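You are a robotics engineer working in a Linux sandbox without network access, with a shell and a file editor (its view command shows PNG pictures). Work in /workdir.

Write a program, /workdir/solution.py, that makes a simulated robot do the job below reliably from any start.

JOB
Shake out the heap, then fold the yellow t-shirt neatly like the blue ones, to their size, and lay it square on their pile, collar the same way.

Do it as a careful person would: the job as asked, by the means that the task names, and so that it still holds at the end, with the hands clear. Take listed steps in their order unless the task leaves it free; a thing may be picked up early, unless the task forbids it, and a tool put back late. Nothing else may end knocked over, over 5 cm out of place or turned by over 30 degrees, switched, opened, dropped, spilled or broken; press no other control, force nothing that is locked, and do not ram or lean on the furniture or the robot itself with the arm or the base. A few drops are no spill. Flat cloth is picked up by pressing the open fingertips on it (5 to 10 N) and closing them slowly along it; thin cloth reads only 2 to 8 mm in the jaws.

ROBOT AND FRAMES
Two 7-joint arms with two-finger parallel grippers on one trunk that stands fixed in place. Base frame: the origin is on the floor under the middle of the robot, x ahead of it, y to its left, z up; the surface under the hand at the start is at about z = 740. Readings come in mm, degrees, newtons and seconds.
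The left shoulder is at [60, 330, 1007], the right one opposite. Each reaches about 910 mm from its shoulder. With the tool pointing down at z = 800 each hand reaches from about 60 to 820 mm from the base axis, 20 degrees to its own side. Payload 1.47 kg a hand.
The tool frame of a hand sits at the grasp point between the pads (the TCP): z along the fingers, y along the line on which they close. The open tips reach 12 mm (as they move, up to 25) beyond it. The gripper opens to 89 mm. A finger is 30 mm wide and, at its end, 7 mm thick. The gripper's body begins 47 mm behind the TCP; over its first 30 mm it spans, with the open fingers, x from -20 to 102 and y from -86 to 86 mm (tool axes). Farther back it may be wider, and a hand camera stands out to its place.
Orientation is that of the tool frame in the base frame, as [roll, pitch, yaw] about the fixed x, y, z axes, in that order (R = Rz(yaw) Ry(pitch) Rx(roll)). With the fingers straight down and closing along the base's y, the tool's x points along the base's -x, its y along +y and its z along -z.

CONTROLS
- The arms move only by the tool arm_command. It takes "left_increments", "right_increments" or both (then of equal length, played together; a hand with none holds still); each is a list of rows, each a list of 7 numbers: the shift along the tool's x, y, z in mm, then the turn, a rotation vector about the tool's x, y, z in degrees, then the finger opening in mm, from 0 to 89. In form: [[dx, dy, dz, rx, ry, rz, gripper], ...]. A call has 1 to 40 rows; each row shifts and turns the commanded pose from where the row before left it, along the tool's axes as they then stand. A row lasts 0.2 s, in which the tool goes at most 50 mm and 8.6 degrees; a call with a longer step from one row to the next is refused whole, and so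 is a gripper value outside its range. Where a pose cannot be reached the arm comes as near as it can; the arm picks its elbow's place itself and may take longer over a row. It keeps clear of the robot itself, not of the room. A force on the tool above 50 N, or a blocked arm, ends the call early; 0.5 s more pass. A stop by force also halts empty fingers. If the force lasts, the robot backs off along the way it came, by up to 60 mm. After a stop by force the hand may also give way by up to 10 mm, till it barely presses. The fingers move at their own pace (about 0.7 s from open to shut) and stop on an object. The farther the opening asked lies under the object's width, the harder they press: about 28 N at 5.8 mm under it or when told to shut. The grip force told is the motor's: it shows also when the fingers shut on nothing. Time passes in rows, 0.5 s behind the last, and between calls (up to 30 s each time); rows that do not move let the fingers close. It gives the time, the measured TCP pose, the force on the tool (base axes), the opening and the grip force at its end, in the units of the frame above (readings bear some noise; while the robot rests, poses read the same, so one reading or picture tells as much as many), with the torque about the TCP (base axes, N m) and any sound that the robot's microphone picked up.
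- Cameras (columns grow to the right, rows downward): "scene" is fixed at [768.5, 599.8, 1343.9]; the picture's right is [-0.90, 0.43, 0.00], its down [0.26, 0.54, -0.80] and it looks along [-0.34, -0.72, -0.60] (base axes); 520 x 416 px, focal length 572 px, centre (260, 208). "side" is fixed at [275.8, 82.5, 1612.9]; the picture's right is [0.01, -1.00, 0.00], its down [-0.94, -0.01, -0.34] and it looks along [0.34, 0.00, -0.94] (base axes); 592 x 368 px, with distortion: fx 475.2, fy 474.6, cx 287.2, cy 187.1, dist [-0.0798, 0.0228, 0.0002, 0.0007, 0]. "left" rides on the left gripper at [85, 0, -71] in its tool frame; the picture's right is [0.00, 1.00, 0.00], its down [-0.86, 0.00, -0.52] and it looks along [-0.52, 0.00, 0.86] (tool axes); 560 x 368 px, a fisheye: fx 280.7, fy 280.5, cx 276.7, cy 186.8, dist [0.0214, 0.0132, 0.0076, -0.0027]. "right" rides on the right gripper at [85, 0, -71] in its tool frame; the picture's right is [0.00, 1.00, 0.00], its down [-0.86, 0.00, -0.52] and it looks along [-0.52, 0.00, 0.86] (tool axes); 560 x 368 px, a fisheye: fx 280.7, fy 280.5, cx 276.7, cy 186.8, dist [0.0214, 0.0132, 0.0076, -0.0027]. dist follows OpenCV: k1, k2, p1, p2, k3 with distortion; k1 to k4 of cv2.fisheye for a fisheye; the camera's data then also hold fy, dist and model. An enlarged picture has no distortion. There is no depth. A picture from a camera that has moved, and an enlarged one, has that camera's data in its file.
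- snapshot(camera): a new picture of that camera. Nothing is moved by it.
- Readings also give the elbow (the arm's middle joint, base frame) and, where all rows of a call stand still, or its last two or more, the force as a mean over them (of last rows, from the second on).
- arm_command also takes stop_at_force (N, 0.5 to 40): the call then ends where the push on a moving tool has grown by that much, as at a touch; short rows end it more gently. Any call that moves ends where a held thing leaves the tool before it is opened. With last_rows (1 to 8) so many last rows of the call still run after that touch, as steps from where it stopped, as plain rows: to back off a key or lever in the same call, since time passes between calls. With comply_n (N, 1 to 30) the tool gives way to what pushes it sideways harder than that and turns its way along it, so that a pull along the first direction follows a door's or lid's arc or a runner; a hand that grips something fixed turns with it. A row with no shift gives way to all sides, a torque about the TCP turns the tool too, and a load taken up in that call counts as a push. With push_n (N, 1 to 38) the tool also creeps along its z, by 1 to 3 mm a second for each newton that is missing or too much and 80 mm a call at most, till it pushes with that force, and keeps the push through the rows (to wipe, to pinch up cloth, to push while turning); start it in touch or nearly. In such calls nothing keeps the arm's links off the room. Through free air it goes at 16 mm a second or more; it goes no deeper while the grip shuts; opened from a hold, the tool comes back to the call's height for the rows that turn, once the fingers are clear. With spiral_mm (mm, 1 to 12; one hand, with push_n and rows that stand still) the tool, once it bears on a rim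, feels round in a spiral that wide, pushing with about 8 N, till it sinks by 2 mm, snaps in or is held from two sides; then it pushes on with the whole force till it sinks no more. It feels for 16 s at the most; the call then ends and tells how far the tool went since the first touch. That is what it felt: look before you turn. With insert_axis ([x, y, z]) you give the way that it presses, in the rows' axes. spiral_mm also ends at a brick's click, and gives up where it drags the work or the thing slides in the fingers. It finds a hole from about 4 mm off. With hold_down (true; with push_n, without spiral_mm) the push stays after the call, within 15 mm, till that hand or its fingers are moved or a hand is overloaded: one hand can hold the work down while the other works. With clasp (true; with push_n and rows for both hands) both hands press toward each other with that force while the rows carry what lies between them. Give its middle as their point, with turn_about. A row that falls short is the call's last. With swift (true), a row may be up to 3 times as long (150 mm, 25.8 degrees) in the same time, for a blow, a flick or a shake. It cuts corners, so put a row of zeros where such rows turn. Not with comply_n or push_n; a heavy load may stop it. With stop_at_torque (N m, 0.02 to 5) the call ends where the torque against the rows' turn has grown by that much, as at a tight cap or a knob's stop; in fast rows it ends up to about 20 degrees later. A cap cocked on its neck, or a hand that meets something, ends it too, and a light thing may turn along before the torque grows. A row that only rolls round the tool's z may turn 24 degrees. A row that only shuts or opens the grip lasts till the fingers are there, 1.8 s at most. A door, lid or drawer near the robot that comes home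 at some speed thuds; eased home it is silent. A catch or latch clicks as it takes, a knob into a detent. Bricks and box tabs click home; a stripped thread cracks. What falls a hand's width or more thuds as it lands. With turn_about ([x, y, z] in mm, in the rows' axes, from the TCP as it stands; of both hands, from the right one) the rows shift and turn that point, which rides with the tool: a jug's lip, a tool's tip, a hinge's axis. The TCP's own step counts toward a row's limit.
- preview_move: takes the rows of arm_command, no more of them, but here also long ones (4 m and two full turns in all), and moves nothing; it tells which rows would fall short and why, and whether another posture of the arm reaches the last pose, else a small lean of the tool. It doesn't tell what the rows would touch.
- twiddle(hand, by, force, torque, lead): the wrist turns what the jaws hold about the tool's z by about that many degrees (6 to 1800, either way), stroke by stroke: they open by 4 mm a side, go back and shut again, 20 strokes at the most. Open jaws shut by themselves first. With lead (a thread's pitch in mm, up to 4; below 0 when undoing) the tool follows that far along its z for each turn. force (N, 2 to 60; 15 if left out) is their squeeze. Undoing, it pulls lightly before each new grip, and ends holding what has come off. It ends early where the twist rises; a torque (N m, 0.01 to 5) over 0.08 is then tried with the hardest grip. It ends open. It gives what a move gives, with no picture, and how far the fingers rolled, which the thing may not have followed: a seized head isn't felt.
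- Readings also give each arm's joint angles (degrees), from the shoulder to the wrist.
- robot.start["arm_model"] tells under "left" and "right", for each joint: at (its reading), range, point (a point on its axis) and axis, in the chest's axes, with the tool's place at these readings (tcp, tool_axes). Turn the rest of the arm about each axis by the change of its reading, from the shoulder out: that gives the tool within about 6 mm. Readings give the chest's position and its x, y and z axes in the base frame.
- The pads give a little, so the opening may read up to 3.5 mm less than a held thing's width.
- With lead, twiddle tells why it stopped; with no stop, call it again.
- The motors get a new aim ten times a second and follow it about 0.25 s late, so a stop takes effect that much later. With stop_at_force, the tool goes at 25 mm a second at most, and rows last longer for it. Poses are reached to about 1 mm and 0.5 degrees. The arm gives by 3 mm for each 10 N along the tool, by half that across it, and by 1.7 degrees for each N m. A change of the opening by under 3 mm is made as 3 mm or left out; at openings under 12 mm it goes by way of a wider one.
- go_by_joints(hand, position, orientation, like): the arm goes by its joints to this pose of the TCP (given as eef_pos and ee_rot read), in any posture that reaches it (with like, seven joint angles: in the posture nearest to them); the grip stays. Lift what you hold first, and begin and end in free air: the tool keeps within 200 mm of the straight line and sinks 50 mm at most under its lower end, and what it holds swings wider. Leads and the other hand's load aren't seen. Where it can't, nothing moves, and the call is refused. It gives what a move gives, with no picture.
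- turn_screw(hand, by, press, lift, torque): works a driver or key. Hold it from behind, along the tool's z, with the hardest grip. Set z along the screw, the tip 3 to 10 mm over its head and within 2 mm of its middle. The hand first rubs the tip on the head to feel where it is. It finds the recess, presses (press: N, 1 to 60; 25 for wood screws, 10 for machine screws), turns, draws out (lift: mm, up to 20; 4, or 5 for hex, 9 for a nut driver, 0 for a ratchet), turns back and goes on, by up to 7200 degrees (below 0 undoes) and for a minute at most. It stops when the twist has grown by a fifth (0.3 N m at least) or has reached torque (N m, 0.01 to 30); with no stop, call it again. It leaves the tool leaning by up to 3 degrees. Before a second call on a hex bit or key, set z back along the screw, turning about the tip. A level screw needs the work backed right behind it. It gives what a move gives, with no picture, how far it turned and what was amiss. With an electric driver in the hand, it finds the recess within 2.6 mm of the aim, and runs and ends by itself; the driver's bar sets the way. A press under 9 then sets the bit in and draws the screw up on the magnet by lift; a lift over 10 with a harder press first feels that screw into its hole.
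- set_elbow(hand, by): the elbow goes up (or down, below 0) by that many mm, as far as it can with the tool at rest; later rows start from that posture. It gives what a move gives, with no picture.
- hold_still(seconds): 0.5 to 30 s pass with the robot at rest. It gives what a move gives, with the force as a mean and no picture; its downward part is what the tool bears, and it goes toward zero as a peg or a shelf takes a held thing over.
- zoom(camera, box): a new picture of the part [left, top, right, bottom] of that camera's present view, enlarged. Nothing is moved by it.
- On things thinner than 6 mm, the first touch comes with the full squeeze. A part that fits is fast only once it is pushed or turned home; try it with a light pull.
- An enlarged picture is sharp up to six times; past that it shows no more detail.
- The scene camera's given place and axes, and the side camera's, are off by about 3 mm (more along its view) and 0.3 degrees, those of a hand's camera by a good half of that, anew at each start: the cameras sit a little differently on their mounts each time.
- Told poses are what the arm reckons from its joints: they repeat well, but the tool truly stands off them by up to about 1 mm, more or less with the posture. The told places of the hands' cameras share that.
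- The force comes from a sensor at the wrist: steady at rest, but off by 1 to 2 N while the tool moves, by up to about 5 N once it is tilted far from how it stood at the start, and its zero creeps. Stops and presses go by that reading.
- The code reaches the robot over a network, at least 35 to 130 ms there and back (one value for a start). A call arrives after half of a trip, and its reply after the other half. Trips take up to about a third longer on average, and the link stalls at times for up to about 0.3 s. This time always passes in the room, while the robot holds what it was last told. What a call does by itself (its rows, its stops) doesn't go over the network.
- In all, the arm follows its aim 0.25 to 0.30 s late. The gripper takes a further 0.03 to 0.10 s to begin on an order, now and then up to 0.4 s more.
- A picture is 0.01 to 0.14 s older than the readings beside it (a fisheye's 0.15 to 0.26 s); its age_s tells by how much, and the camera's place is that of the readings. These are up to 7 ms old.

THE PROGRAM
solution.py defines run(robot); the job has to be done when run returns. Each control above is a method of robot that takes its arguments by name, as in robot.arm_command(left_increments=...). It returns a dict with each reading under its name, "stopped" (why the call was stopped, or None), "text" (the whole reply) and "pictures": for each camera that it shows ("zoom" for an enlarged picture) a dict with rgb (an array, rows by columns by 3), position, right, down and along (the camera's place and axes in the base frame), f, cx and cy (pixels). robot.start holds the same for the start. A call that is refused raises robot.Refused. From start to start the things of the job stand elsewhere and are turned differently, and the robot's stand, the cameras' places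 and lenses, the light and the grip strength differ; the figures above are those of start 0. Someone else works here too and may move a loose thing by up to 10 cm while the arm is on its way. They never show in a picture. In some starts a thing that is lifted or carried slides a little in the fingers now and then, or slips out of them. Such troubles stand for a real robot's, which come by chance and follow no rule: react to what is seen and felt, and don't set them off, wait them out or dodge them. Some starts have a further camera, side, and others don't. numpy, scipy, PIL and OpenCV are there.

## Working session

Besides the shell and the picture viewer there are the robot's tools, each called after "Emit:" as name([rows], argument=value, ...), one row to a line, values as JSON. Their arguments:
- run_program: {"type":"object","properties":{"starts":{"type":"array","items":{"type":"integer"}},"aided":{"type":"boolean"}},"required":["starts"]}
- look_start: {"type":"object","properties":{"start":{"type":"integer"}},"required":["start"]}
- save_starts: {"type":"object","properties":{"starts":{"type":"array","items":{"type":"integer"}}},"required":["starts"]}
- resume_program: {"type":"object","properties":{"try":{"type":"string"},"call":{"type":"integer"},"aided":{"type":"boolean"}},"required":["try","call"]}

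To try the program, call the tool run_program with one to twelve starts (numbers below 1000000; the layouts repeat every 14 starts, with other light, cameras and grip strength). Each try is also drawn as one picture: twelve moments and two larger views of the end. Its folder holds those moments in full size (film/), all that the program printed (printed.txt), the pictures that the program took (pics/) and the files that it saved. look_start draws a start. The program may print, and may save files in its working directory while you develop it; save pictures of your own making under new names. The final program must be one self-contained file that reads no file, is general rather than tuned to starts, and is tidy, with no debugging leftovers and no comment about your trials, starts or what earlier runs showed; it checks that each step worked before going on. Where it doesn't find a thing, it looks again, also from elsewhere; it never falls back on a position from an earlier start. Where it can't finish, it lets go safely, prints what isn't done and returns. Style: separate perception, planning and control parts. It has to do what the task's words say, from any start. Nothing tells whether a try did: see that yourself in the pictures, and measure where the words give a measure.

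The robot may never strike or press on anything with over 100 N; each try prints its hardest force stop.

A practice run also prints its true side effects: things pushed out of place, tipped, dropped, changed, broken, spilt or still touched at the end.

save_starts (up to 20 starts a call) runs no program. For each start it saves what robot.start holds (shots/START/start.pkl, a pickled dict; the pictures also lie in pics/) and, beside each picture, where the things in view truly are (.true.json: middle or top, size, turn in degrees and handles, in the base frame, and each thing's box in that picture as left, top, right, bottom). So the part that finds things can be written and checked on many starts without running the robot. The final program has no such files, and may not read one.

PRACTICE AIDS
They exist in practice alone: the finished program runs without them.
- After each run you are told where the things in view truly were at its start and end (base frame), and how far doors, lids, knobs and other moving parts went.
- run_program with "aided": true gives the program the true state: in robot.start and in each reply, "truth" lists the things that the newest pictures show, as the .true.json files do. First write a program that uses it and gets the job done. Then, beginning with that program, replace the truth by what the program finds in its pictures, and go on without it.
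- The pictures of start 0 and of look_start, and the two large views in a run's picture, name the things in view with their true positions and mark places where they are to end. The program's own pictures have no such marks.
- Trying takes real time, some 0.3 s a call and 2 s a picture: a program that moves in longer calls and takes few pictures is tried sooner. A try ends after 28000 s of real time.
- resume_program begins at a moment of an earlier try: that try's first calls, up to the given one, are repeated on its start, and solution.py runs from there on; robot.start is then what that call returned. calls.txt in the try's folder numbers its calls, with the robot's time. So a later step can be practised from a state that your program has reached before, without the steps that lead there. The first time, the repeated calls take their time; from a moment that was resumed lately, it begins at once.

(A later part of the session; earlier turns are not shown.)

View /workdir/tmp/a.jpg

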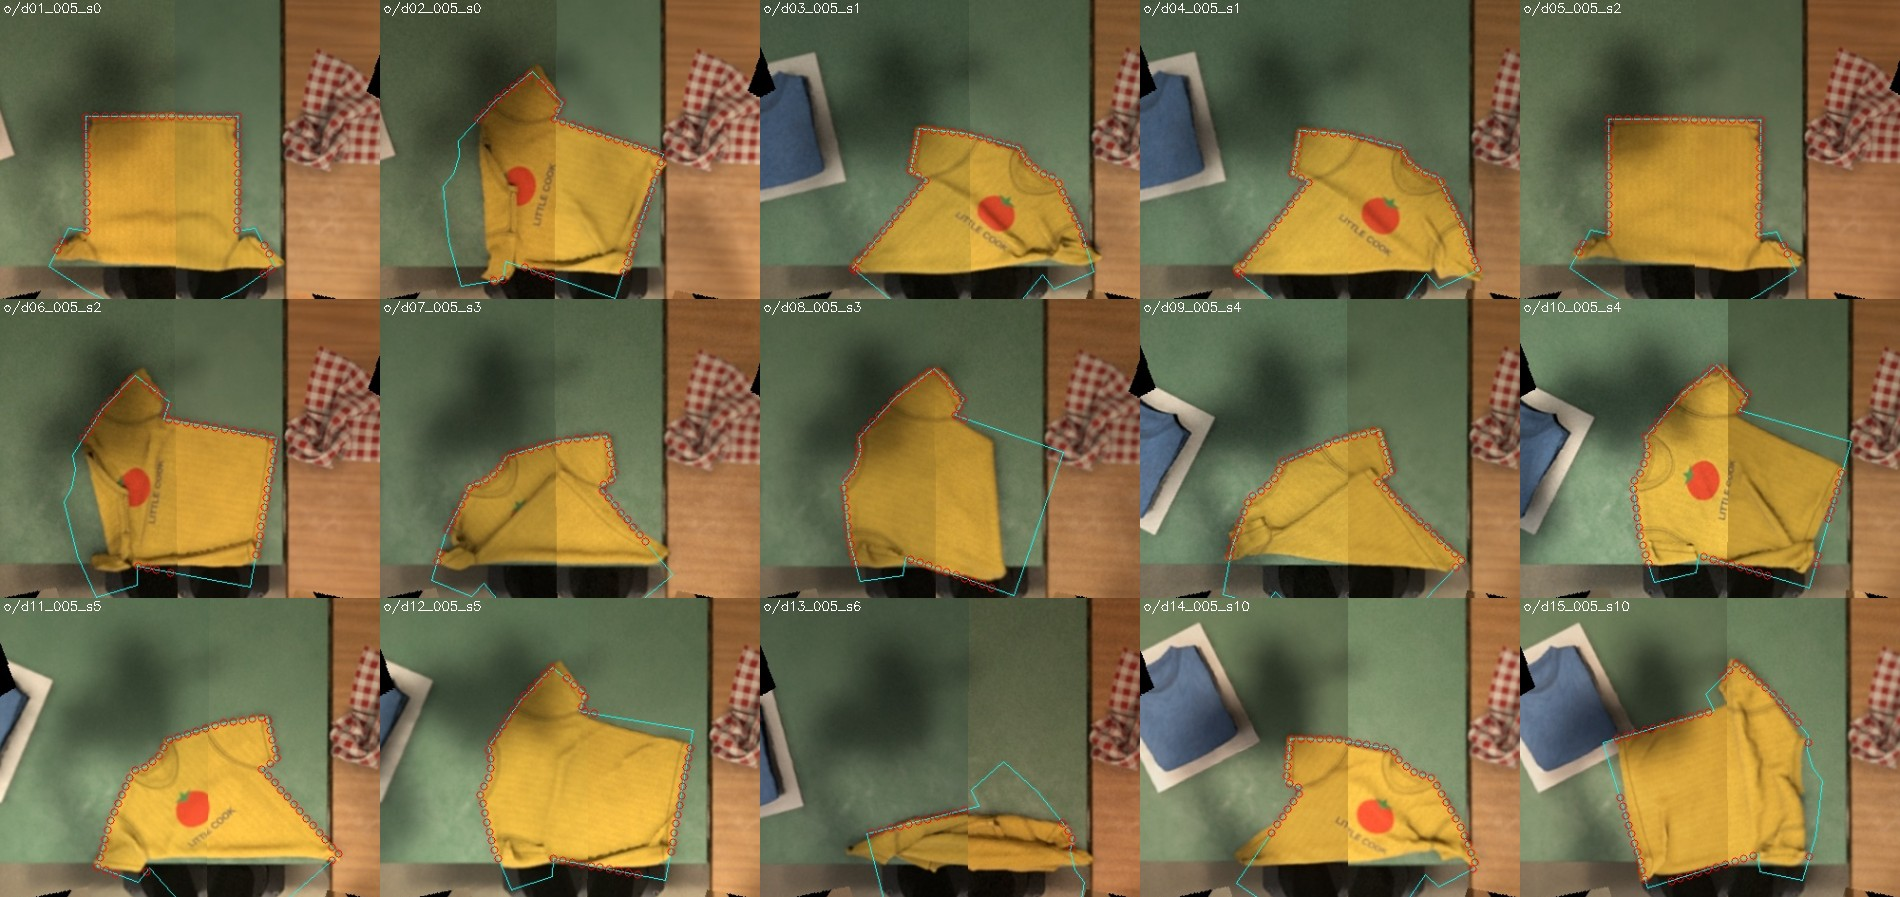

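```bash
cd /workdir && ls -la . src dev runs && cat src/a_head.py src/b_camera.py
```

```text
.:
total 60
drwxr-xr-x  9 agent agent  4096 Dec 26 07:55 .
drwxr-xr-x 22 root  root   4096 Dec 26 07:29 ..
drwxr-xr-x  2 agent agent  4096 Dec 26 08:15 dev
drwxr-xr-x  2 agent agent  4096 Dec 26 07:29 pics
drwxr-xr-x 15 agent agent  4096 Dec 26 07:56 runs
drwxr-xr-x 16 agent agent  4096 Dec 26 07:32 shots
-rw-r--r--  1 agent agent 21902 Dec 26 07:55 solution.py
drwxr-xr-x  2 agent agent  4096 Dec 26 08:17 src
drwxr-xr-x  3 agent agent  4096 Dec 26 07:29 start0
drwxr-xr-x  4 agent agent  4096 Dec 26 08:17 tmp

dev:
total 64
drwxr-xr-x 2 agent agent 4096 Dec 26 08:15 .
drwxr-xr-x 9 agent agent 4096 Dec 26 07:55 ..
-rw-r--r-- 1 agent agent  626 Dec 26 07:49 brief.py
-rw-r--r-- 1 agent agent  416 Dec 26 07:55 build.py
-rw-r--r-- 1 agent agent  660 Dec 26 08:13 crop.py
-rw-r--r-- 1 agent agent 1426 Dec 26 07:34 e1.py
-rw-r--r-- 1 agent agent 2593 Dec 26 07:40 e2.py
-rw-r--r-- 1 agent agent 5947 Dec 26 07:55 e3.py
-rw-r--r-- 1 agent agent 3125 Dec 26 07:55 fake.py
-rw-r--r-- 1 agent agent 1749 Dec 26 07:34 kin.py
-rw-r--r-- 1 agent agent 6313 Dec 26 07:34 lib0.py
-rw-r--r-- 1 agent agent  783 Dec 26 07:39 mont.py
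-rw-r--r-- 1 agent agent 1218 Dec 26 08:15 off.py
-rw-r--r-- 1 agent agent  960 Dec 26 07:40 util.py

runs:
total 60
drwxr-xr-x 15 agent agent 4096 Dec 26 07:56 .
drwxr-xr-x  9 agent agent 4096 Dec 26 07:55 ..
drwxr-xr-x  3 agent agent 4096 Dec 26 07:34 002_start1
drwxr-xr-x  4 agent agent 4096 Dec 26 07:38 003_start0
drwxr-xr-x  4 agent agent 4096 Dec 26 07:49 004_start0
drwxr-xr-x  4 agent agent 4096 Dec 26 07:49 004_start1
drwxr-xr-x  4 agent agent 4096 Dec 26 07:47 004_start4
drwxr-xr-x  4 agent agent 4096 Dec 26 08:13 005_start0
drwxr-xr-x  4 agent agent 4096 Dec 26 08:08 005_start1
drwxr-xr-x  4 agent agent 4096 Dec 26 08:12 005_start10
drwxr-xr-x  4 agent agent 4096 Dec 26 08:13 005_start2
drwxr-xr-x  4 agent agent 4096 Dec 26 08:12 005_start3
drwxr-xr-x  4 agent agent 4096 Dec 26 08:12 005_start4
drwxr-xr-x  4 agent agent 4096 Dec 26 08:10 005_start5
drwxr-xr-x  4 agent agent 4096 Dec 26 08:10 005_start6

src:
total 40
drwxr-xr-x 2 agent agent 4096 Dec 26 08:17 .
drwxr-xr-x 9 agent agent 4096 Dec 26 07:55 ..
-rw-r--r-- 1 agent agent 1107 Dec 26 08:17 a_head.py
-rw-r--r-- 1 agent agent 5784 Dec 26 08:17 b2_pattern.py
-rw-r--r-- 1 agent agent 5366 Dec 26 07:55 b_camera.py
-rw-r--r-- 1 agent agent 6866 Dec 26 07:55 d_control.py
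-rw-r--r-- 1 agent agent 2650 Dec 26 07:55 z_debug.py
"""Shake out the yellow t-shirt, fold it like the blue ones and lay it on their pile.

Lengths are in mm, angles in degrees, forces in N, places in the robot's base frame.
"""
from collections import namedtuple

import cv2
import numpy as np
from scipy import ndimage
from scipy.spatial import cKDTree
from scipy.spatial.transform import Rotation

HANDS = ("left", "right")
SIDE = {"left": 1, "right": -1}
OTHER = {"left": "right", "right": "left"}
SHOULDER = {"left": np.array([60.0, 330.0, 1007.0]), "right": np.array([60.0, -330.0, 1007.0])}
TABLE_Z = 740.0
OPEN = 89.0
TIP = 25.0  # the shut fingers end this far beyond the TCP


def unit(v):
    v = np.asarray(v, float)
    return v / max(np.linalg.norm(v), 1e-9)


def heading(v):
    return float(np.degrees(np.arctan2(v[1], v[0])))


def toward(angle):
    return np.array([np.cos(np.radians(angle)), np.sin(np.radians(angle))])


def wrap(angle, period=360.0):
    return (angle + period / 2) % period - period / 2


def across(v):
    return np.array([-v[1], v[0]])


def above(xy, height):
    return np.array([xy[0], xy[1], TABLE_Z + height])


# ---------------------------------------------------------------------------------------------
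# Perception
# ---------------------------------------------------------------------------------------------

class View:
    """A picture of a hand's camera (fisheye or enlarged) with the camera's geometry."""

    def __init__(self, picture, gripper=()):
        self.rgb = np.asarray(picture["rgb"])
        self.position = np.asarray(picture["position"], float)
        self.axes = np.array([picture["right"], picture["down"], picture["along"]], float)
        self.focal = np.array([picture["f"], picture.get("fy", picture["f"])], float)
        self.centre = np.array([picture["cx"], picture["cy"]], float)
        self.fisheye = np.asarray(picture["dist"], float) if picture.get("model") == "fisheye" else None
        self.clear = np.ones(self.rgb.shape[:2], np.uint8)
        for corners in gripper:
            outline = np.clip(self.project(corners), -5000, 5000).astype(np.int32)
            cv2.fillConvexPoly(self.clear, cv2.convexHull(outline), 0)

    def project(self, points):
        local = (np.asarray(points, float) - self.position) @ self.axes.T
        if self.fisheye is None:
            scale = 1 / np.maximum(local[..., 2], 1e-3)
        else:
            radius = np.maximum(np.hypot(local[..., 0], local[..., 1]), 1e-9)
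            angle = np.arctan2(radius, local[..., 2])
            square = np.minimum(angle, 1.4) ** 2
            scale = angle * (1 + square * np.polyval(self.fisheye[::-1], square)) / radius
        return local[..., :2] * scale[..., None] * self.focal + self.centre


class Chart:
    """What some views show of a level plane, as a map whose rows go along x and columns along y."""

    def __init__(self, views, z=TABLE_Z + 3, corner=(200.0, -480.0), size=(800, 1280), step=2.0):
        self.corner, self.step = np.asarray(corner, float), step
        x, y = np.meshgrid(*(c + np.arange(0, s, step) for c, s in zip(corner, size)), indexing="ij")
        self.xy = np.stack([x, y], -1)
        points = np.stack([x, y, np.full_like(x, z)], -1)
        self.rgb = np.zeros(x.shape + (3,), np.float32)
        nearest = np.full(x.shape, np.inf)
        for view in views:
            pixels = view.project(points).astype(np.float32)
            distance = np.linalg.norm(self.xy - view.position[:2], axis=-1)
            better = (cv2.remap(view.clear, pixels, None, cv2.INTER_NEAREST) > 0) & (distance < nearest)
            self.rgb[better] = cv2.remap(view.rgb, pixels, None, cv2.INTER_LINEAR)[better]
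            nearest[better] = distance[better]
        self.seen = np.isfinite(nearest)
        level = np.log(cv2.GaussianBlur(self.rgb, (0, 0), 0.7) + 4)
        self.light = level[..., 1]
        warm, yellow = level[..., 0] - level[..., 1], level[..., 1] - level[..., 2]
        self.green = self.seen & (warm < 0.03) & (yellow > 0.1) & (self.light > 3.2)
        mat = [np.median(c[self.green]) for c in (warm, yellow)] if self.green.sum() > 500 else (-0.15, 0.28)
        self.warm, self.yellow = warm - mat[0], yellow - mat[1]  # colours as they differ from the mat's

    def blob(self, mask, least=1500.0):
        """The largest patch of a mask with its holes filled, or None if under `least` square mm."""
        mask = cv2.morphologyEx((mask & self.seen).astype(np.uint8), cv2.MORPH_OPEN, np.ones((3, 3), np.uint8))
        count, labels, stats, _ = cv2.connectedComponentsWithStats(mask)
        if count < 2 or stats[1:, cv2.CC_STAT_AREA].max() * self.step ** 2 < least:
            return None
        return ndimage.binary_fill_holes(labels == 1 + np.argmax(stats[1:, cv2.CC_STAT_AREA]))

    def shirt(self):
        yellow = (self.yellow > 0.42) & (self.warm > 0.15) & (self.yellow > self.warm - 0.05)
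        return self.blob(cv2.morphologyEx(yellow.astype(np.uint8), cv2.MORPH_CLOSE, np.ones((3, 3), np.uint8)) > 0)

    def blue(self):
        return self.blob((self.yellow < -0.3) & (self.warm < 0.13), 8000)

    def outline(self, mask):
        contours, _ = cv2.findContours(mask.astype(np.uint8), cv2.RETR_EXTERNAL, cv2.CHAIN_APPROX_NONE)
        return self.corner + self.step * max(contours, key=len)[:, 0, ::-1]

    def sample(self, values, xy):
        index = np.moveaxis((np.asarray(xy, float) - self.corner) / self.step, -1, 0)
        return ndimage.map_coordinates(values.astype(np.float32), index, order=1, mode="nearest")


def tip_near(chart, mask, point, radius=45.0):
    """For a point on the cloth's outline: the direction that leads from it into the cloth."""
    cloth = chart.xy[mask]
    return unit(cloth[np.linalg.norm(cloth - point, axis=1) < radius].mean(axis=0) - point)


def tips(chart, mask, radius=45.0):
    """The corners that stick out of the cloth's outline, as (point, inward direction, bluntness)."""
    outline = chart.outline(mask)
    reach = int(radius / chart.step)
    disc = cv2.getStructuringElement(cv2.MORPH_ELLIPSE, (2 * reach + 1,) * 2).astype(np.float32)
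    blunt = chart.sample(cv2.filter2D(mask.astype(np.float32), -1, disc / disc.sum()), outline)
    blunt = ndimage.gaussian_filter1d(blunt, 1.5, mode="wrap")
    sharpest = (blunt == ndimage.minimum_filter1d(blunt, reach + 1, mode="wrap")) & (blunt < 0.46)
    return [(outline[i], tip_near(chart, mask, outline[i], radius), float(blunt[i])) for i in np.flatnonzero(sharpest)]
```

```bash
cd /workdir && cat src/b2_pattern.py src/d_control.py src/z_debug.py
```

```text
# The right half of a t-shirt that lies flat: u runs across it from the middle, v up from the hem.
PATTERN = {"hem": (160, 0), "armpit": (158, 242), "underarm": (196, 236), "cuff": (238, 316),
           "shoulder": (157, 370), "neck": (50, 418), "nape": (20, 406)}
HALF_WIDTH, LENGTH = PATTERN["hem"][0], PATTERN["neck"][1]


class Frame(namedtuple("Frame", "origin up")):
    """A garment's axes on the table: `up` points to the collar, u to the left of it."""

    def world(self, uv):
        uv = np.asarray(uv, float)
        return self.origin + uv[..., :1] * across(self.up) + uv[..., 1:] * self.up

    def local(self, xy):
        return (np.asarray(xy, float) - self.origin) @ np.array([across(self.up), self.up]).T

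    def direction(self, uv):
        return self.world(unit(uv)) - self.origin


def resample(loop, spacing, smooth=0.0):
    """Evenly spaced points of a closed line, with their outward normals."""
    closed = np.vstack([loop, loop[:1]])
    length = np.r_[0, np.cumsum(np.linalg.norm(np.diff(closed, axis=0), axis=1))]
    stations = np.linspace(0, length[-1], max(8, int(length[-1] / spacing)), endpoint=False)
    points = np.column_stack([np.interp(stations, length, closed[:, k]) for k in (0, 1)])
    soft = ndimage.gaussian_filter1d(points, smooth, axis=0, mode="wrap") if smooth else points
    tangents = np.roll(soft, -1, axis=0) - np.roll(soft, 1, axis=0)
    turning = np.sign(cv2.contourArea(points.astype(np.float32), oriented=True))
    normals = turning * tangents[:, ::-1] * [1, -1]
    return points, normals / np.maximum(np.linalg.norm(normals, axis=1, keepdims=True), 1e-9)


def whole(half):
    half = np.array(half, float)
    return np.vstack([half, half[::-1] * [-1, 1]])


class Match:
    """The pose in which a pattern's outline agrees best with the cloth's, and where it agrees."""

    def __init__(self, chart, mask, pattern=whole(list(PATTERN.values())), guess=None):
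        self.pattern = pattern
        self.uv, self.uv_normals = resample(pattern, 10.0, 0.6)
        self.edge, self.normals = resample(chart.outline(mask), 5.0, 1.5)
        self.tree = cKDTree(np.hstack([self.edge, 22 * self.normals]))
        self.cloth = chart.xy[::4, ::4][mask[::4, ::4]]
        self.area = mask.sum() * chart.step ** 2
        frames = [self.refined(frame) for frame in ([guess] if guess else self.voted())]
        self.frame = max(frames, key=self.merit)
        self.misses = self.pairs(self.frame)[0]

    def voted(self, keep=14, cell=12.0):
        """Likely poses: at each turn, edge points that face the same way vote for a shift."""
        edge, normals = self.edge[::2], self.normals[::2]
        low, cells = edge.mean(axis=0) - 30 * cell, 60
        peaks = []
        for angle in range(0, 360, 5):
            turned = Frame(np.zeros(2), toward(angle))
            i, j = np.nonzero(turned.world(self.uv_normals) @ normals.T > 0.95)
            middles = edge[j] - turned.world(self.uv[i] - [0, LENGTH / 2])
            index = np.clip(((middles - low) / cell).astype(int), 0, cells - 1)
            once = np.unique((i * cells + index[:, 0]) * cells + index[:, 1]) % cells ** 2
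            votes = cv2.blur(np.bincount(once, minlength=cells ** 2).reshape(cells, cells).astype(np.float32), (2, 2))
            best = np.unravel_index(np.argmax(votes), votes.shape)
            peaks.append((votes[best], Frame(low + cell * np.array(best) - turned.up * LENGTH / 2, turned.up)))
        heights = np.array([votes for votes, _ in peaks])
        order = np.argsort(-heights * (heights == ndimage.maximum_filter1d(heights, 3, mode="wrap")))
        return [peaks[k][1] for k in order[:keep]]

    def pairs(self, frame):
        """For each point of the pattern: how far it misses the cloth's edge, and the edge point nearest to it."""
        return self.tree.query(np.hstack([frame.world(self.uv), 22 * (frame.world(self.uv_normals) - frame.origin)]))

    def refined(self, frame):
        for tolerance in (30, 25, 20, 16, 13, 11, 10, 10):
            misses, nearest = self.pairs(frame)
            weights = 1 / (1 + (misses / tolerance) ** 4)
            points, normals = frame.world(self.uv), self.normals[nearest]
            pivot = np.average(points, axis=0, weights=weights)
            arms = (points - pivot) / 200
            rows = np.column_stack([normals, arms[:, 0] * normals[:, 1] - arms[:, 1] * normals[:, 0]])
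            errors = np.sum((self.edge[nearest] - points) * normals, axis=1)
            step = np.linalg.solve((rows.T * weights) @ rows + 0.3 * np.eye(3), (rows.T * weights) @ errors)
            offset = frame.origin - pivot
            frame = Frame(frame.origin + step[:2] + step[2] / 200 * across(offset),
                          toward(heading(frame.up) + np.degrees(step[2] / 200)))
        return frame

    def overhang(self, frame, margin=8.0):
        """The share of the cloth that lies outside the pattern."""
        polygon = self.pattern.astype(np.float32)
        return np.mean([cv2.pointPolygonTest(polygon, tuple(p), True) < -margin for p in frame.local(self.cloth)[::3]])

    def merit(self, frame):
        return np.mean(1 / (1 + (self.pairs(frame)[0] / 11) ** 4)) - 1.5 * self.overhang(frame)

    def agreement(self, uv=None, radius=45.0, tolerance=15.0):
        """The share of the pattern's outline, in all or round a place, along which the cloth's edge runs."""
        near = np.ones(len(self.uv), bool) if uv is None else np.linalg.norm(self.uv - uv, axis=1) < radius
        return float(np.mean(self.misses[near] < tolerance))

    def edge_at(self, uv):
        """The point of the cloth's edge that answers to this point of the pattern's."""
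        return self.edge[self.pairs(self.frame)[1][np.argmin(np.linalg.norm(self.uv - uv, axis=1))]]


# ---------------------------------------------------------------------------------------------
# Control
# ---------------------------------------------------------------------------------------------

# yaw: where the tool's x (the camera's side) points; lean: the fingers' tilt from straight down, as a level vector
Pose = namedtuple("Pose", "position yaw lean grip")


def orientation(yaw, lean):
    tilt = Rotation.from_rotvec([lean[1], -lean[0], 0], degrees=True)
    return (tilt * Rotation.from_euler("z", yaw, degrees=True)).as_matrix() @ np.diag([1.0, -1.0, -1.0])


def bearing(hand, position):
    return heading(np.asarray(position[:2]) - SHOULDER[hand][:2])


def stretch_of_arm(hand, position, lean):
    """Distance from the shoulder to the wrist; the arm is straight at 649."""
    fingers = orientation(0, lean)[:, 2]
    flange = np.asarray(position) - 246 * fingers - SHOULDER[hand]
    along = flange @ fingers
    return float(np.hypot(along, np.sqrt(max(flange @ flange - along ** 2, 0)) - 76))


def lean_to_reach(hand, position, lean=(0.0, 0.0), direction=None):
    """The given lean, with as much added along `direction` (else away from the shoulder) as reaching takes."""
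    direction = toward(bearing(hand, position)) if direction is None else direction
    options = [np.asarray(lean, float) + extra * direction for extra in range(0, 86, 2)]
    stretches = np.array([stretch_of_arm(hand, position, option) for option in options])
    return options[int(np.argmax(stretches <= max(628.0, stretches.min())))]


def easy_yaw(hand, position, yaw, period=360.0):
    """Among yaw and its repeats, the one nearest to the middle of the wrist's range."""
    middle = bearing(hand, position) - 15 * SIDE[hand]
    return middle + wrap(yaw - middle, period)


class Arms:
    """Moves of both hands, given as poses in the base frame."""

    def __init__(self, robot):
        self.robot = robot
        self.reading = robot.start
        self.grip = {hand: OPEN for hand in HANDS}
        self.grip = {h: 0.0 if robot.start[h + "_finger_gap"] < 15 else robot.start[h + "_finger_gap"] for h in HANDS}  # dbg

    def axes(self, hand):
        return Rotation.from_euler("xyz", self.reading[hand + "_ee_rot"], degrees=True).as_matrix()

    def position(self, hand):
        return np.array(self.reading[hand + "_eef_pos"], float)

    def force(self, hand):
        return np.array(self.reading[hand + "_wrist_force"], float)

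    def gap(self, hand):
        return self.reading[hand + "_finger_gap"]

    def pose(self, hand):
        axes, position = self.axes(hand), self.position(hand)
        lean = unit(axes[:2, 2]) * np.degrees(np.arccos(np.clip(-axes[2, 2], -1, 1)))
        yaw = heading((orientation(0, lean) * [1, -1, -1]).T @ axes[:, 0])
        by_wrist = bearing(hand, position) + SIDE[hand] * self.reading[hand + "_joint angles"][6]
        return Pose(position, by_wrist + wrap(yaw - by_wrist), lean, self.grip[hand])

    def path(self, *legs, step=48.0, turn=8.3):
        """Poses row by row through the legs, each of which changes some fields of some hands' poses.

        A leg reads {hand: {field: value}, "step": mm a row, "rows": least number of rows}. A hand that is
        sent to a position with no lean given leans as little as reaching it allows.
        """
        now = {hand: self.pose(hand) for hand in HANDS if any(hand in leg for leg in legs)}
        rows = {hand: [pose] for hand, pose in now.items()}
        for leg in legs:
            goal, count = dict(now), leg.get("rows", 1)
            for hand in now:
                change = dict(leg.get(hand, {}))
                if "position" in change:
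                    change["position"] = np.asarray(change["position"], float)
                    if "lean" not in change:
                        change["lean"] = lean_to_reach(hand, change["position"])
                a, b = now[hand], now[hand]._replace(**change)
                goal[hand] = b = b._replace(lean=np.asarray(b.lean, float))
                swing = 1.12 * np.hypot(b.yaw - a.yaw, np.linalg.norm(b.lean - a.lean))
                count = max(count, np.linalg.norm(b.position - a.position) / leg.get("step", step), swing / turn)
            count = int(np.ceil(count))
            for hand in now:
                for share in np.arange(1, count + 1) / count:
                    pose = Pose(*(a + share * (b - a) for a, b in zip(now[hand], goal[hand])))
                    rows[hand].append(pose._replace(grip=goal[hand].grip))
            now = goal
        return rows

    def play(self, rows, **options):
        increments = {}
        for hand, poses in rows.items():
            axes = [orientation(pose.yaw, pose.lean) for pose in poses]
            increments[hand] = [
                [*map(float, axes[i].T @ (poses[i + 1].position - poses[i].position)),
                 *map(float, Rotation.from_matrix(axes[i].T @ axes[i + 1]).as_rotvec(degrees=True)),
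                 float(poses[i + 1].grip)] for i in range(len(poses) - 1)]
        for first in range(0, len(next(iter(increments.values()))), 40):
            part = {hand + "_increments": steps[first:first + 40] for hand, steps in increments.items()}
            self.reading = self.robot.arm_command(**part, **options)
            self.grip.update({hand: part[hand + "_increments"][-1][6] for hand in rows})
            if self.reading["stopped"]:
                break
        D.moved(self, rows, options)  # dbg
        return not self.reading["stopped"]

    def move(self, *legs, **options):
        return self.play(self.path(*legs), **options)

    def hurry(self, *legs):
        return self.play(self.path(*legs, step=110.0, turn=20.0), swift=True)

    def gripper_parts(self, hand):
        """Corner points of boxes round the fingers and the palm, which hide part of the hand's picture."""
        half = self.gap(hand) / 2
        boxes = [((-18, 18), (s * (half - 3), s * (half + 16)), (-40, 27 - half / 3.6)) for s in (1, -1)]
        boxes += [((-20, 20), (s * (half - 12), s * 95), (-70, -22)) for s in (1, -1)]
        boxes += [((-25, 25), (-70, 70), (-75, -48))]
        return [self.position(hand) + np.array(np.meshgrid(*box)).reshape(3, -1).T @ self.axes(hand).T for box in boxes]

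    def view(self, hand):
        return View(self.robot.snapshot(camera=hand)["pictures"][hand], self.gripper_parts(hand))

    def close_up(self, hand, view, points):
        """An enlarged picture of the part of the hand's present view that holds these points."""
        pixels = view.project(points)
        limit = np.array(view.rgb.shape[1::-1])
        box = [*np.clip(pixels.min(axis=0), 0, limit - 20), *np.clip(pixels.max(axis=0), 20, limit)]
        picture = self.robot.zoom(camera=hand, box=[int(v) for v in box])["pictures"]["zoom"]
        return View(picture, self.gripper_parts(hand))


import time, json, pickle
class D:
    T0 = time.time(); n = 0; arms = None; calls = 0
    @classmethod
    def log(c, *a):
        t = c.arms.reading["t"] if c.arms else 0
        def f(x):
            if isinstance(x, (np.ndarray, list, tuple)):
                return "[" + ",".join(f(v) for v in x) + "]"
            if isinstance(x, dict):
                return "{" + " ".join(f"{k}:{f(v)}" for k, v in x.items()) + "}"
            if isinstance(x, (float, np.floating)):
                return f"{x:.0f}" if abs(x) >= 20 else f"{x:.2f}".rstrip("0").rstrip(".")
            return str(x)
        with open("log.txt", "a") as o:
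            o.write(f"{t:6.1f} {time.time() - c.T0:5.0f}s " + " ".join(f(x) for x in a) + "\n")
    @classmethod
    def truth(c):
        th = c.arms.reading.get("truth") or []
        th = th["things"] if isinstance(th, dict) else th
        for t in th:
            if "yellow" in t["name"]:
                return t
    @classmethod
    def moved(c, arms, rows, options):
        c.arms = arms
        out = []
        for h in HANDS:
            p = arms.pose(h)
            err = np.linalg.norm(rows[h][-1].position - p.position) if h in rows else 0
            out += [h[0].upper(), p.position, "y", round(p.yaw), "l", np.round(p.lean).astype(int), "g", arms.gap(h), "F", arms.force(h)] + (["ERR", err] if err > 5 else [])
        t = c.truth()
        c.log("  mv", len(next(iter(rows.values()))) - 1, options or "", *out, arms.reading["stopped"] or "", *([t["own_corners"], t["neck"], t["lies_open"]] if t else []))
        if options.get("push_n") or arms.reading["stopped"]:
            c.log("  tx", " | ".join(l for l in arms.reading["text"].split("\n") if not l.startswith(("left_", "right_", "chest", "t:", "left joints", "right joints", "truth")))[:400])
    @classmethod
    def chart(c, chart, name, marks=(), lines=(), mask=None):
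        im = np.clip(chart.rgb, 0, 255).astype(np.uint8)[:, :, ::-1].copy()
        px = lambda p: tuple(int(round(v)) for v in ((np.asarray(p[:2]) - chart.corner) / chart.step)[::-1])
        if mask is not None:
            cv2.drawContours(im, cv2.findContours(mask.astype(np.uint8), cv2.RETR_EXTERNAL, cv2.CHAIN_APPROX_NONE)[0], -1, (255, 0, 255), 1)
        for l in lines:
            cv2.polylines(im, [np.array([px(p) for p in l])], False, (255, 255, 0), 1)
        for m in marks:
            cv2.circle(im, px(m), 4, (0, 0, 255), 1)
        im = im[::-1, ::-1].copy()
        c.n += 1
        cv2.putText(im, f"{c.n} {name} t={c.arms.reading['t'] if c.arms else 0}", (5, 16), 0, 0.55, (255, 255, 255), 1)
        cv2.imwrite(f"d{c.n:02d}_{name}.jpg", im)
```

```bash
cd /workdir && cat dev/e3.py dev/build.py dev/fake.py dev/kin.py dev/off.py
```

```text
Pinch = namedtuple("Pinch", "point closing opening")


def survey(arms, middle=0.0):
    legs = {}
    for hand in HANDS:
        lean = 17 * toward(-70 * SIDE[hand])
        position = np.array([540, middle + 190 * SIDE[hand], 1200.0])
        legs[hand] = dict(position=position, yaw=-70.0 * SIDE[hand], lean=lean_to_reach(hand, position, lean), grip=OPEN)
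    arms.hurry(legs, {"rows": 1})
    return [arms.view(hand) for hand in HANDS]


def pinch_pose(hand, pinch, height):
    yaw = easy_yaw(hand, pinch.point, heading(pinch.closing) + 90, 180)
    direction = toward(yaw) * np.sign(toward(yaw) @ toward(bearing(hand, pinch.point)))
    lean = lean_to_reach(hand, above(pinch.point, TIP), direction=direction)
    fingers = orientation(yaw, lean)[:, 2]
    corner = 15 * np.sin(np.radians(np.linalg.norm(lean)))
    position = above(pinch.point, corner) + 0.6 * corner * np.append(direction, 0) - fingers * (TIP + height)
    return dict(position=position, yaw=yaw, lean=lean, grip=pinch.opening)


def pinch(arms, pinches, hover=90.0):
    arms.hurry({h: pinch_pose(h, p, hover) for h, p in pinches.items()})
    arms.move({h: pinch_pose(h, p, 8) for h, p in pinches.items()})
    arms.move(*({h: dict(grip=p.opening * s) for h, p in pinches.items()} for s in (1, 0.5, 0)), push_n=7)


def drag_tail(arms, hand, middle):
    s = SIDE[hand]
    p = arms.position(hand)
    top = np.array([450, middle - s * 270, TABLE_Z + 510])
    mid = np.array([(p[0] + 450) / 2, (p[1] + top[1]) / 2, TABLE_Z + 480])
    arms.move({hand: dict(position=p + [0, 0, 150])}, {hand: dict(position=mid, yaw=easy_yaw(hand, top, -70 * s))}, {hand: dict(position=top)})
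    D.log("hanging", arms.gap(hand))
    arms.move({hand: dict(position=[430, middle + s * 270, TABLE_Z + 110])})


def tail(arms, hand, middle):
    s = SIDE[hand]
    holder = arms.position(OTHER[hand])
    position = np.array([440, middle + s * 200, 1120.0])
    arms.hurry({hand: dict(position=position, yaw=-80.0 * s, lean=15 * toward(-80 * s), grip=OPEN)}, {"rows": 1})
    chart = Chart([arms.view(hand)])
    mask = chart.shirt()
    found = tips(chart, mask)
    point, inward, _ = max(found, key=lambda t: np.linalg.norm(t[0] - holder[:2]) - 150 * t[2])
    D.chart(chart, "tail", [t[0] for t in found], [[point, point + 40 * inward]], mask)
    return Pinch(point + 22 * inward, across(inward), 64.0)


def park(hand):
    return dict(position=[330, SIDE[hand] * 480, 1120], yaw=-40.0 * SIDE[hand], grip=OPEN)


def pair(arms, centre, span, yaws, lean=(0, 0)):
    out = {}
    for h in HANDS:
        position = np.asarray(centre, float) + [0, SIDE[h] * span / 2, 0]
        out[h] = dict(position=position, yaw=yaws[h], lean=lean_to_reach(h, position, lean))
    return out


def spread(arms, middle, height, start):
    line = arms.position("left") - arms.position("right")
    span = np.linalg.norm(line)
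    turn = wrap(90 - heading(line))
    yaws = {h: arms.pose(h).yaw + turn for h in HANDS}
    D.log("yaws", yaws, "span", span)
    centre = [500, middle, TABLE_Z + min(height, 420)]
    arms.move({h: dict(position=arms.position(h) + [0, 0, 140]) for h in HANDS}, pair(arms, centre, span - 30, yaws))
    pull = lambda: (arms.force("right")[1] - arms.force("left")[1]) / 2
    slack = pull()
    span -= 30
    while span < 640 and pull() - slack < 1.5 and min(arms.gap(h) for h in HANDS) > 0.8:
        span += 50 if pull() - slack < 0.5 else 25
        arms.move(pair(arms, centre, span, yaws))
    D.log("stretched", span, pull() - slack)
    span -= max(0, pull() - slack - 1.5) * 8
    up = lambda dx, dz: pair(arms, np.add(centre, [dx, 0, dz]), span, yaws)
    arms.play(arms.path(up(60, 50), up(-60, -20), up(60, 50), up(-60, -20), up(0, 0), step=148, turn=24), swift=True)
    arms.move(pair(arms, [start, middle, TABLE_Z + height], span, yaws))
    arms.robot.snapshot(camera="scene")
    arms.move(pair(arms, [440, middle, TABLE_Z + 80], span, yaws, (15, 0)), pair(arms, [350, middle, TABLE_Z + 38], span, yaws, (15, 0)))
    held = {h: arms.position(h)[:2] for h in HANDS}
    arms.move({h: dict(grip=50) for h in HANDS}, {h: dict(position=arms.position(h) + [-15, 0, 90]) for h in HANDS})
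    return held


def run(robot):
    arms = Arms(robot)
    D.arms = arms
    views = survey(arms, 100)
    chart = Chart(views)
    mask = chart.shirt()
    centre = chart.xy[mask].mean(axis=0)
    middle = 50.0 if centre[1] > 100 else -20.0
    found = tips(chart, mask)
    point, inward, _ = max(found, key=lambda t: np.linalg.norm(t[0] - centre) - 250 * t[2])
    D.chart(chart, "heap", [t[0] for t in found], [[point, point + 40 * inward]], mask)
    hand = "left" if point[1] > centre[1] else "right"
    arms.hurry({OTHER[hand]: park(OTHER[hand])})
    pinch(arms, {hand: Pinch(point + 22 * inward, across(inward), 64.0)}, 130)
    drag_tail(arms, hand, middle)
    pinch(arms, {OTHER[hand]: tail(arms, OTHER[hand], middle)})
    arms.move({hand: dict(grip=OPEN)})
    arms.hurry({hand: park(hand)})
    hand = OTHER[hand]
    drag_tail(arms, hand, middle)
    pinch(arms, {OTHER[hand]: tail(arms, OTHER[hand], middle)})
    held = spread(arms, middle, 380, 740)
    chart = Chart(survey(arms, middle))
    mask = chart.shirt()
    found = tips(chart, mask)
    far = max(found, key=lambda t: t[0][0] - 100 * t[2])
    keep = min(HANDS, key=lambda h: np.linalg.norm(held[h] - far[0]))
    near = min(found, key=lambda t: np.linalg.norm(t[0] - held[keep]) + 200 * t[2])
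    D.chart(chart, "diagonal", [t[0] for t in found], [[far[0], near[0]]], mask)
    pinch(arms, {keep: Pinch(near[0] + 22 * near[1], across(near[1]), 64.0), OTHER[keep]: Pinch(far[0] + 22 * far[1], across(far[1]), 64.0)})
    spread(arms, middle, 510, 830)
    views = survey(arms, middle)
    chart = Chart(views)
    mask = chart.shirt()
    D.chart(chart, "side", [t[0] for t in tips(chart, mask)], [], mask)
    arms.close_up("left", views[0], [above(p, 0) for p in chart.outline(mask)])
import sys,re
parts=[p for p in sys.argv[1:] if not p.startswith('-')]
final='-final' in sys.argv
src=''.join(open(p).read() for p in parts)
if final: src=''.join(l for l in src.splitlines(True) if '# dbg' not in l)
else: src+=open('/workdir/src/z_debug.py').read()
out=[a[3:] for a in sys.argv if a.startswith('-o=')]
compile(src,'solution.py','exec')
open(out[0] if out else '/workdir/solution.py','w').write(src)
"""Kinematic stand-in for the robot: checks row limits and reach, shows a stored ortho picture."""
import sys,pickle,copy,os; sys.path.insert(0,'/workdir/dev')
import numpy as np, cv2
from scipy.spatial.transform import Rotation as Rot
import kin, lib0
class Fake:
    class Refused(Exception): pass
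    def __init__(s,n=0,pic=None,ik=True):
        s.start=pickle.load(open(f'/workdir/shots/{n}/start.pkl','rb')); s.r={k:v for k,v in s.start.items() if k not in('pictures','arm_model')}
        s.src=lib0.View(pic or s.start['pictures']['left']); s.useik=ik
        s.p={h:np.array(s.r[h+'_eef_pos']) for h in lib0.HANDS}; s.R={h:Rot.from_euler('xyz',s.r[h+'_ee_rot'],degrees=True).as_matrix() for h in lib0.HANDS}
        s.q={h:np.array(s.r[h+'_joint angles']) for h in lib0.HANDS}
    def arm_command(s,**k):
        m=3 if k.get('swift') else 1
        for h in lib0.HANDS:
            rows=k.get(h+'_increments')
            if not rows: continue
            assert 1<=len(rows)<=40; worst=0
            for r in rows:
                assert np.linalg.norm(r[:3])<=50*m and np.linalg.norm(r[3:6])<=8.6*m and 0<=r[6]<=89,r
                s.p[h]=s.p[h]+s.R[h]@r[:3]; s.R[h]=s.R[h]@Rot.from_rotvec(r[3:6],degrees=True).as_matrix()
                if s.useik:
                    s.q[h],e=kin.ARMS[h].ik(s.p[h],s.R[h],s.q[h],25); worst=max(worst,e)
            if worst>3: print('reach',h,round(worst),s.p[h].round(),s.q[h].round())
            n=len(rows)
            s.r.update({h+'_eef_pos':list(s.p[h]),h+'_ee_rot':list(Rot.from_matrix(s.R[h]).as_euler('xyz',degrees=True)),h+'_joint angles':list(s.q[h]),h+'_finger_gap':max(2.4,rows[-1][6])})
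        s.r['t']=round(s.r['t']+0.2*n+0.5,1)
        return dict(s.r)
    def hold_still(s,seconds): return dict(s.r)
    def render(s,pic,shape):
        pic['rgb']=np.zeros(shape+(3,),np.uint8); v=lib0.View(pic)
        px=np.stack(np.meshgrid(np.arange(shape[1]),np.arange(shape[0])),-1)
        u=s.src.project(v.on_plane(px,742)).astype(np.float32)
        pic['rgb']=cv2.remap(s.src.rgb,u,None,cv2.INTER_LINEAR); return pic
    def cam(s,h):
        R=s.R[h]; pic=dict(s.start['pictures'][h]); pic.update(position=s.p[h]+R@[85,0,-71],right=R@[0,1,0],down=R@[-0.855,0,-0.519],along=R@[-0.519,0,0.855]); return pic
    def snapshot(s,camera):
        if camera not in s.p: return dict(s.r,pictures={camera:s.start['pictures'][camera]})
        return dict(s.r,pictures={camera:s.render(s.cam(camera),(368,560))})
    def zoom(s,camera,box):
        pic=s.cam(camera); pic['rgb']=0; v=lib0.View(pic); d=v.rays(np.array([box[:2],box[2:]],float))@v.R.T; d=d[:,:2]/d[:,2:]
        f=560/np.ptp(d,axis=0).max(); c=280-f*d.mean(0); pic.update(f=f,fy=f,cx=c[0],cy=c[1],model=None)
        return dict(s.r,pictures={'zoom':s.render(pic,(560,560))})
if __name__=='__main__':
    sys.path.insert(0,'/workdir'); import solution, shutil
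    shutil.rmtree('/workdir/tmp/fake',ignore_errors=True); os.makedirs('/workdir/tmp/fake'); os.chdir('/workdir/tmp/fake')
    import util
    solution.run(Fake(int(sys.argv[1]),util.load('/workdir/'+sys.argv[2]) if len(sys.argv)>2 else None))
import sys,pickle; sys.path.insert(0,'/workdir/dev')
from lib0 import *
s0=pickle.load(open('/workdir/shots/0/start.pkl','rb'))
class Arm:
    def __init__(s,m,chest):
        s.at=np.array(m['at']); s.rng=np.array(m['range']); s.pt=np.array(m['point'])+chest; s.ax=np.array(m['axis']); s.ax/=np.linalg.norm(s.ax,axis=1,keepdims=True)
        s.tcp=np.array(m['tcp'])+chest; s.R=np.array(m['tool_axes']).T
    def fk(s,q):
        R=np.eye(3); t=np.zeros(3); P=[];A=[]
        for i in range(7):
            P.append(R@s.pt[i]+t); A.append(R@s.ax[i])
            Q=Rot.from_rotvec(s.ax[i]*np.radians(q[i]-s.at[i])).as_matrix()
            t=t+R@(s.pt[i]-Q@s.pt[i]); R=R@Q
        return R@s.tcp+t,R@s.R,np.array(P),np.array(A)
    def ik(s,p,R,q=None,it=150):
        q=np.array(s.at if q is None else q,float)
        for _ in range(it):
            t,S,P,A=s.fk(q)
            e=np.r_[p-t,200*Rot.from_matrix(R@S.T).as_rotvec()]
            if np.linalg.norm(e)<0.5: break
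            J=np.vstack([np.cross(A,t-P).T,200*A.T])
            n=np.linalg.norm(e)
            if n>60: e=e*60/n
            q=np.clip(q+np.degrees(J.T@np.linalg.solve(J@J.T+400*np.eye(6),e)),s.rng[:,0]+2,s.rng[:,1]-2)
        t,S,_,_=s.fk(q)
        return q,np.linalg.norm(np.r_[p-t,200*Rot.from_matrix(R@S.T).as_rotvec()])
ARMS={h:Arm(s0['arm_model'][h],np.array(s0['chest position'])) for h in HANDS}
if __name__=='__main__':
    for h in HANDS:
        print(h,ARMS[h].fk(np.zeros(7)))
    a=ARMS['left']
    for nm,p,R in [('hi',[450,0,1450],frame([1,-1,0],[0,0,1])),('hi2',[450,0,1450],frame([1,-1,0],[0,0,-1])),('hi3',[450,100,1400],frame([1,-1,-1],[0,0,-1])),('down',[450,100,1250],DOWN),('down',[450,100,1200],DOWN)]:
        print(nm,a.ik(np.array(p,float),R))
"""Offline helpers: rebuild views and charts from the pictures of a run."""
import sys,json,glob,os,re; sys.path.insert(0,'/workdir'); sys.path.insert(0,'/workdir/dev')
import numpy as np, cv2
def module(*parts):
    import types; m=types.ModuleType('m'); exec(''.join(open('/workdir/src/'+p).read() for p in parts),m.__dict__); return m
def pic(png):
    j=json.load(open(png[:-4]+'.json')); j['rgb']=cv2.imread(png)[:,:,::-1].copy(); return j
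def view(S,png,gap=89):
    j=pic(png); r,d,a=(np.array(j[k]) for k in('right','down','along'))
    x=-0.855*d-0.519*a; z=-0.519*d+0.855*a; R=np.column_stack([x,r,z]); p=np.array(j['position'])-R@[85,0,-71]
    half=gap/2
    boxes = [((-18, 18), (s * (half - 3), s * (half + 16)), (-40, 27 - half / 3.6)) for s in (1, -1)]
    boxes += [((-20, 20), (s * (half - 12), s * 95), (-70, -22)) for s in (1, -1)]
    boxes += [((-25, 25), (-70, 70), (-75, -48))]
    return S.View(j,[p+np.array(np.meshgrid(*b)).reshape(3,-1).T@R.T for b in boxes])
def surveys(run):
    out=[]
    for f in sorted(glob.glob(run+'/pics/*_left.png')):
        n=int(os.path.basename(f)[:3]); g=f'{run}/pics/{n+1:03d}_right.png'
        if n and os.path.exists(g): out.append((f,g))
    return out
```

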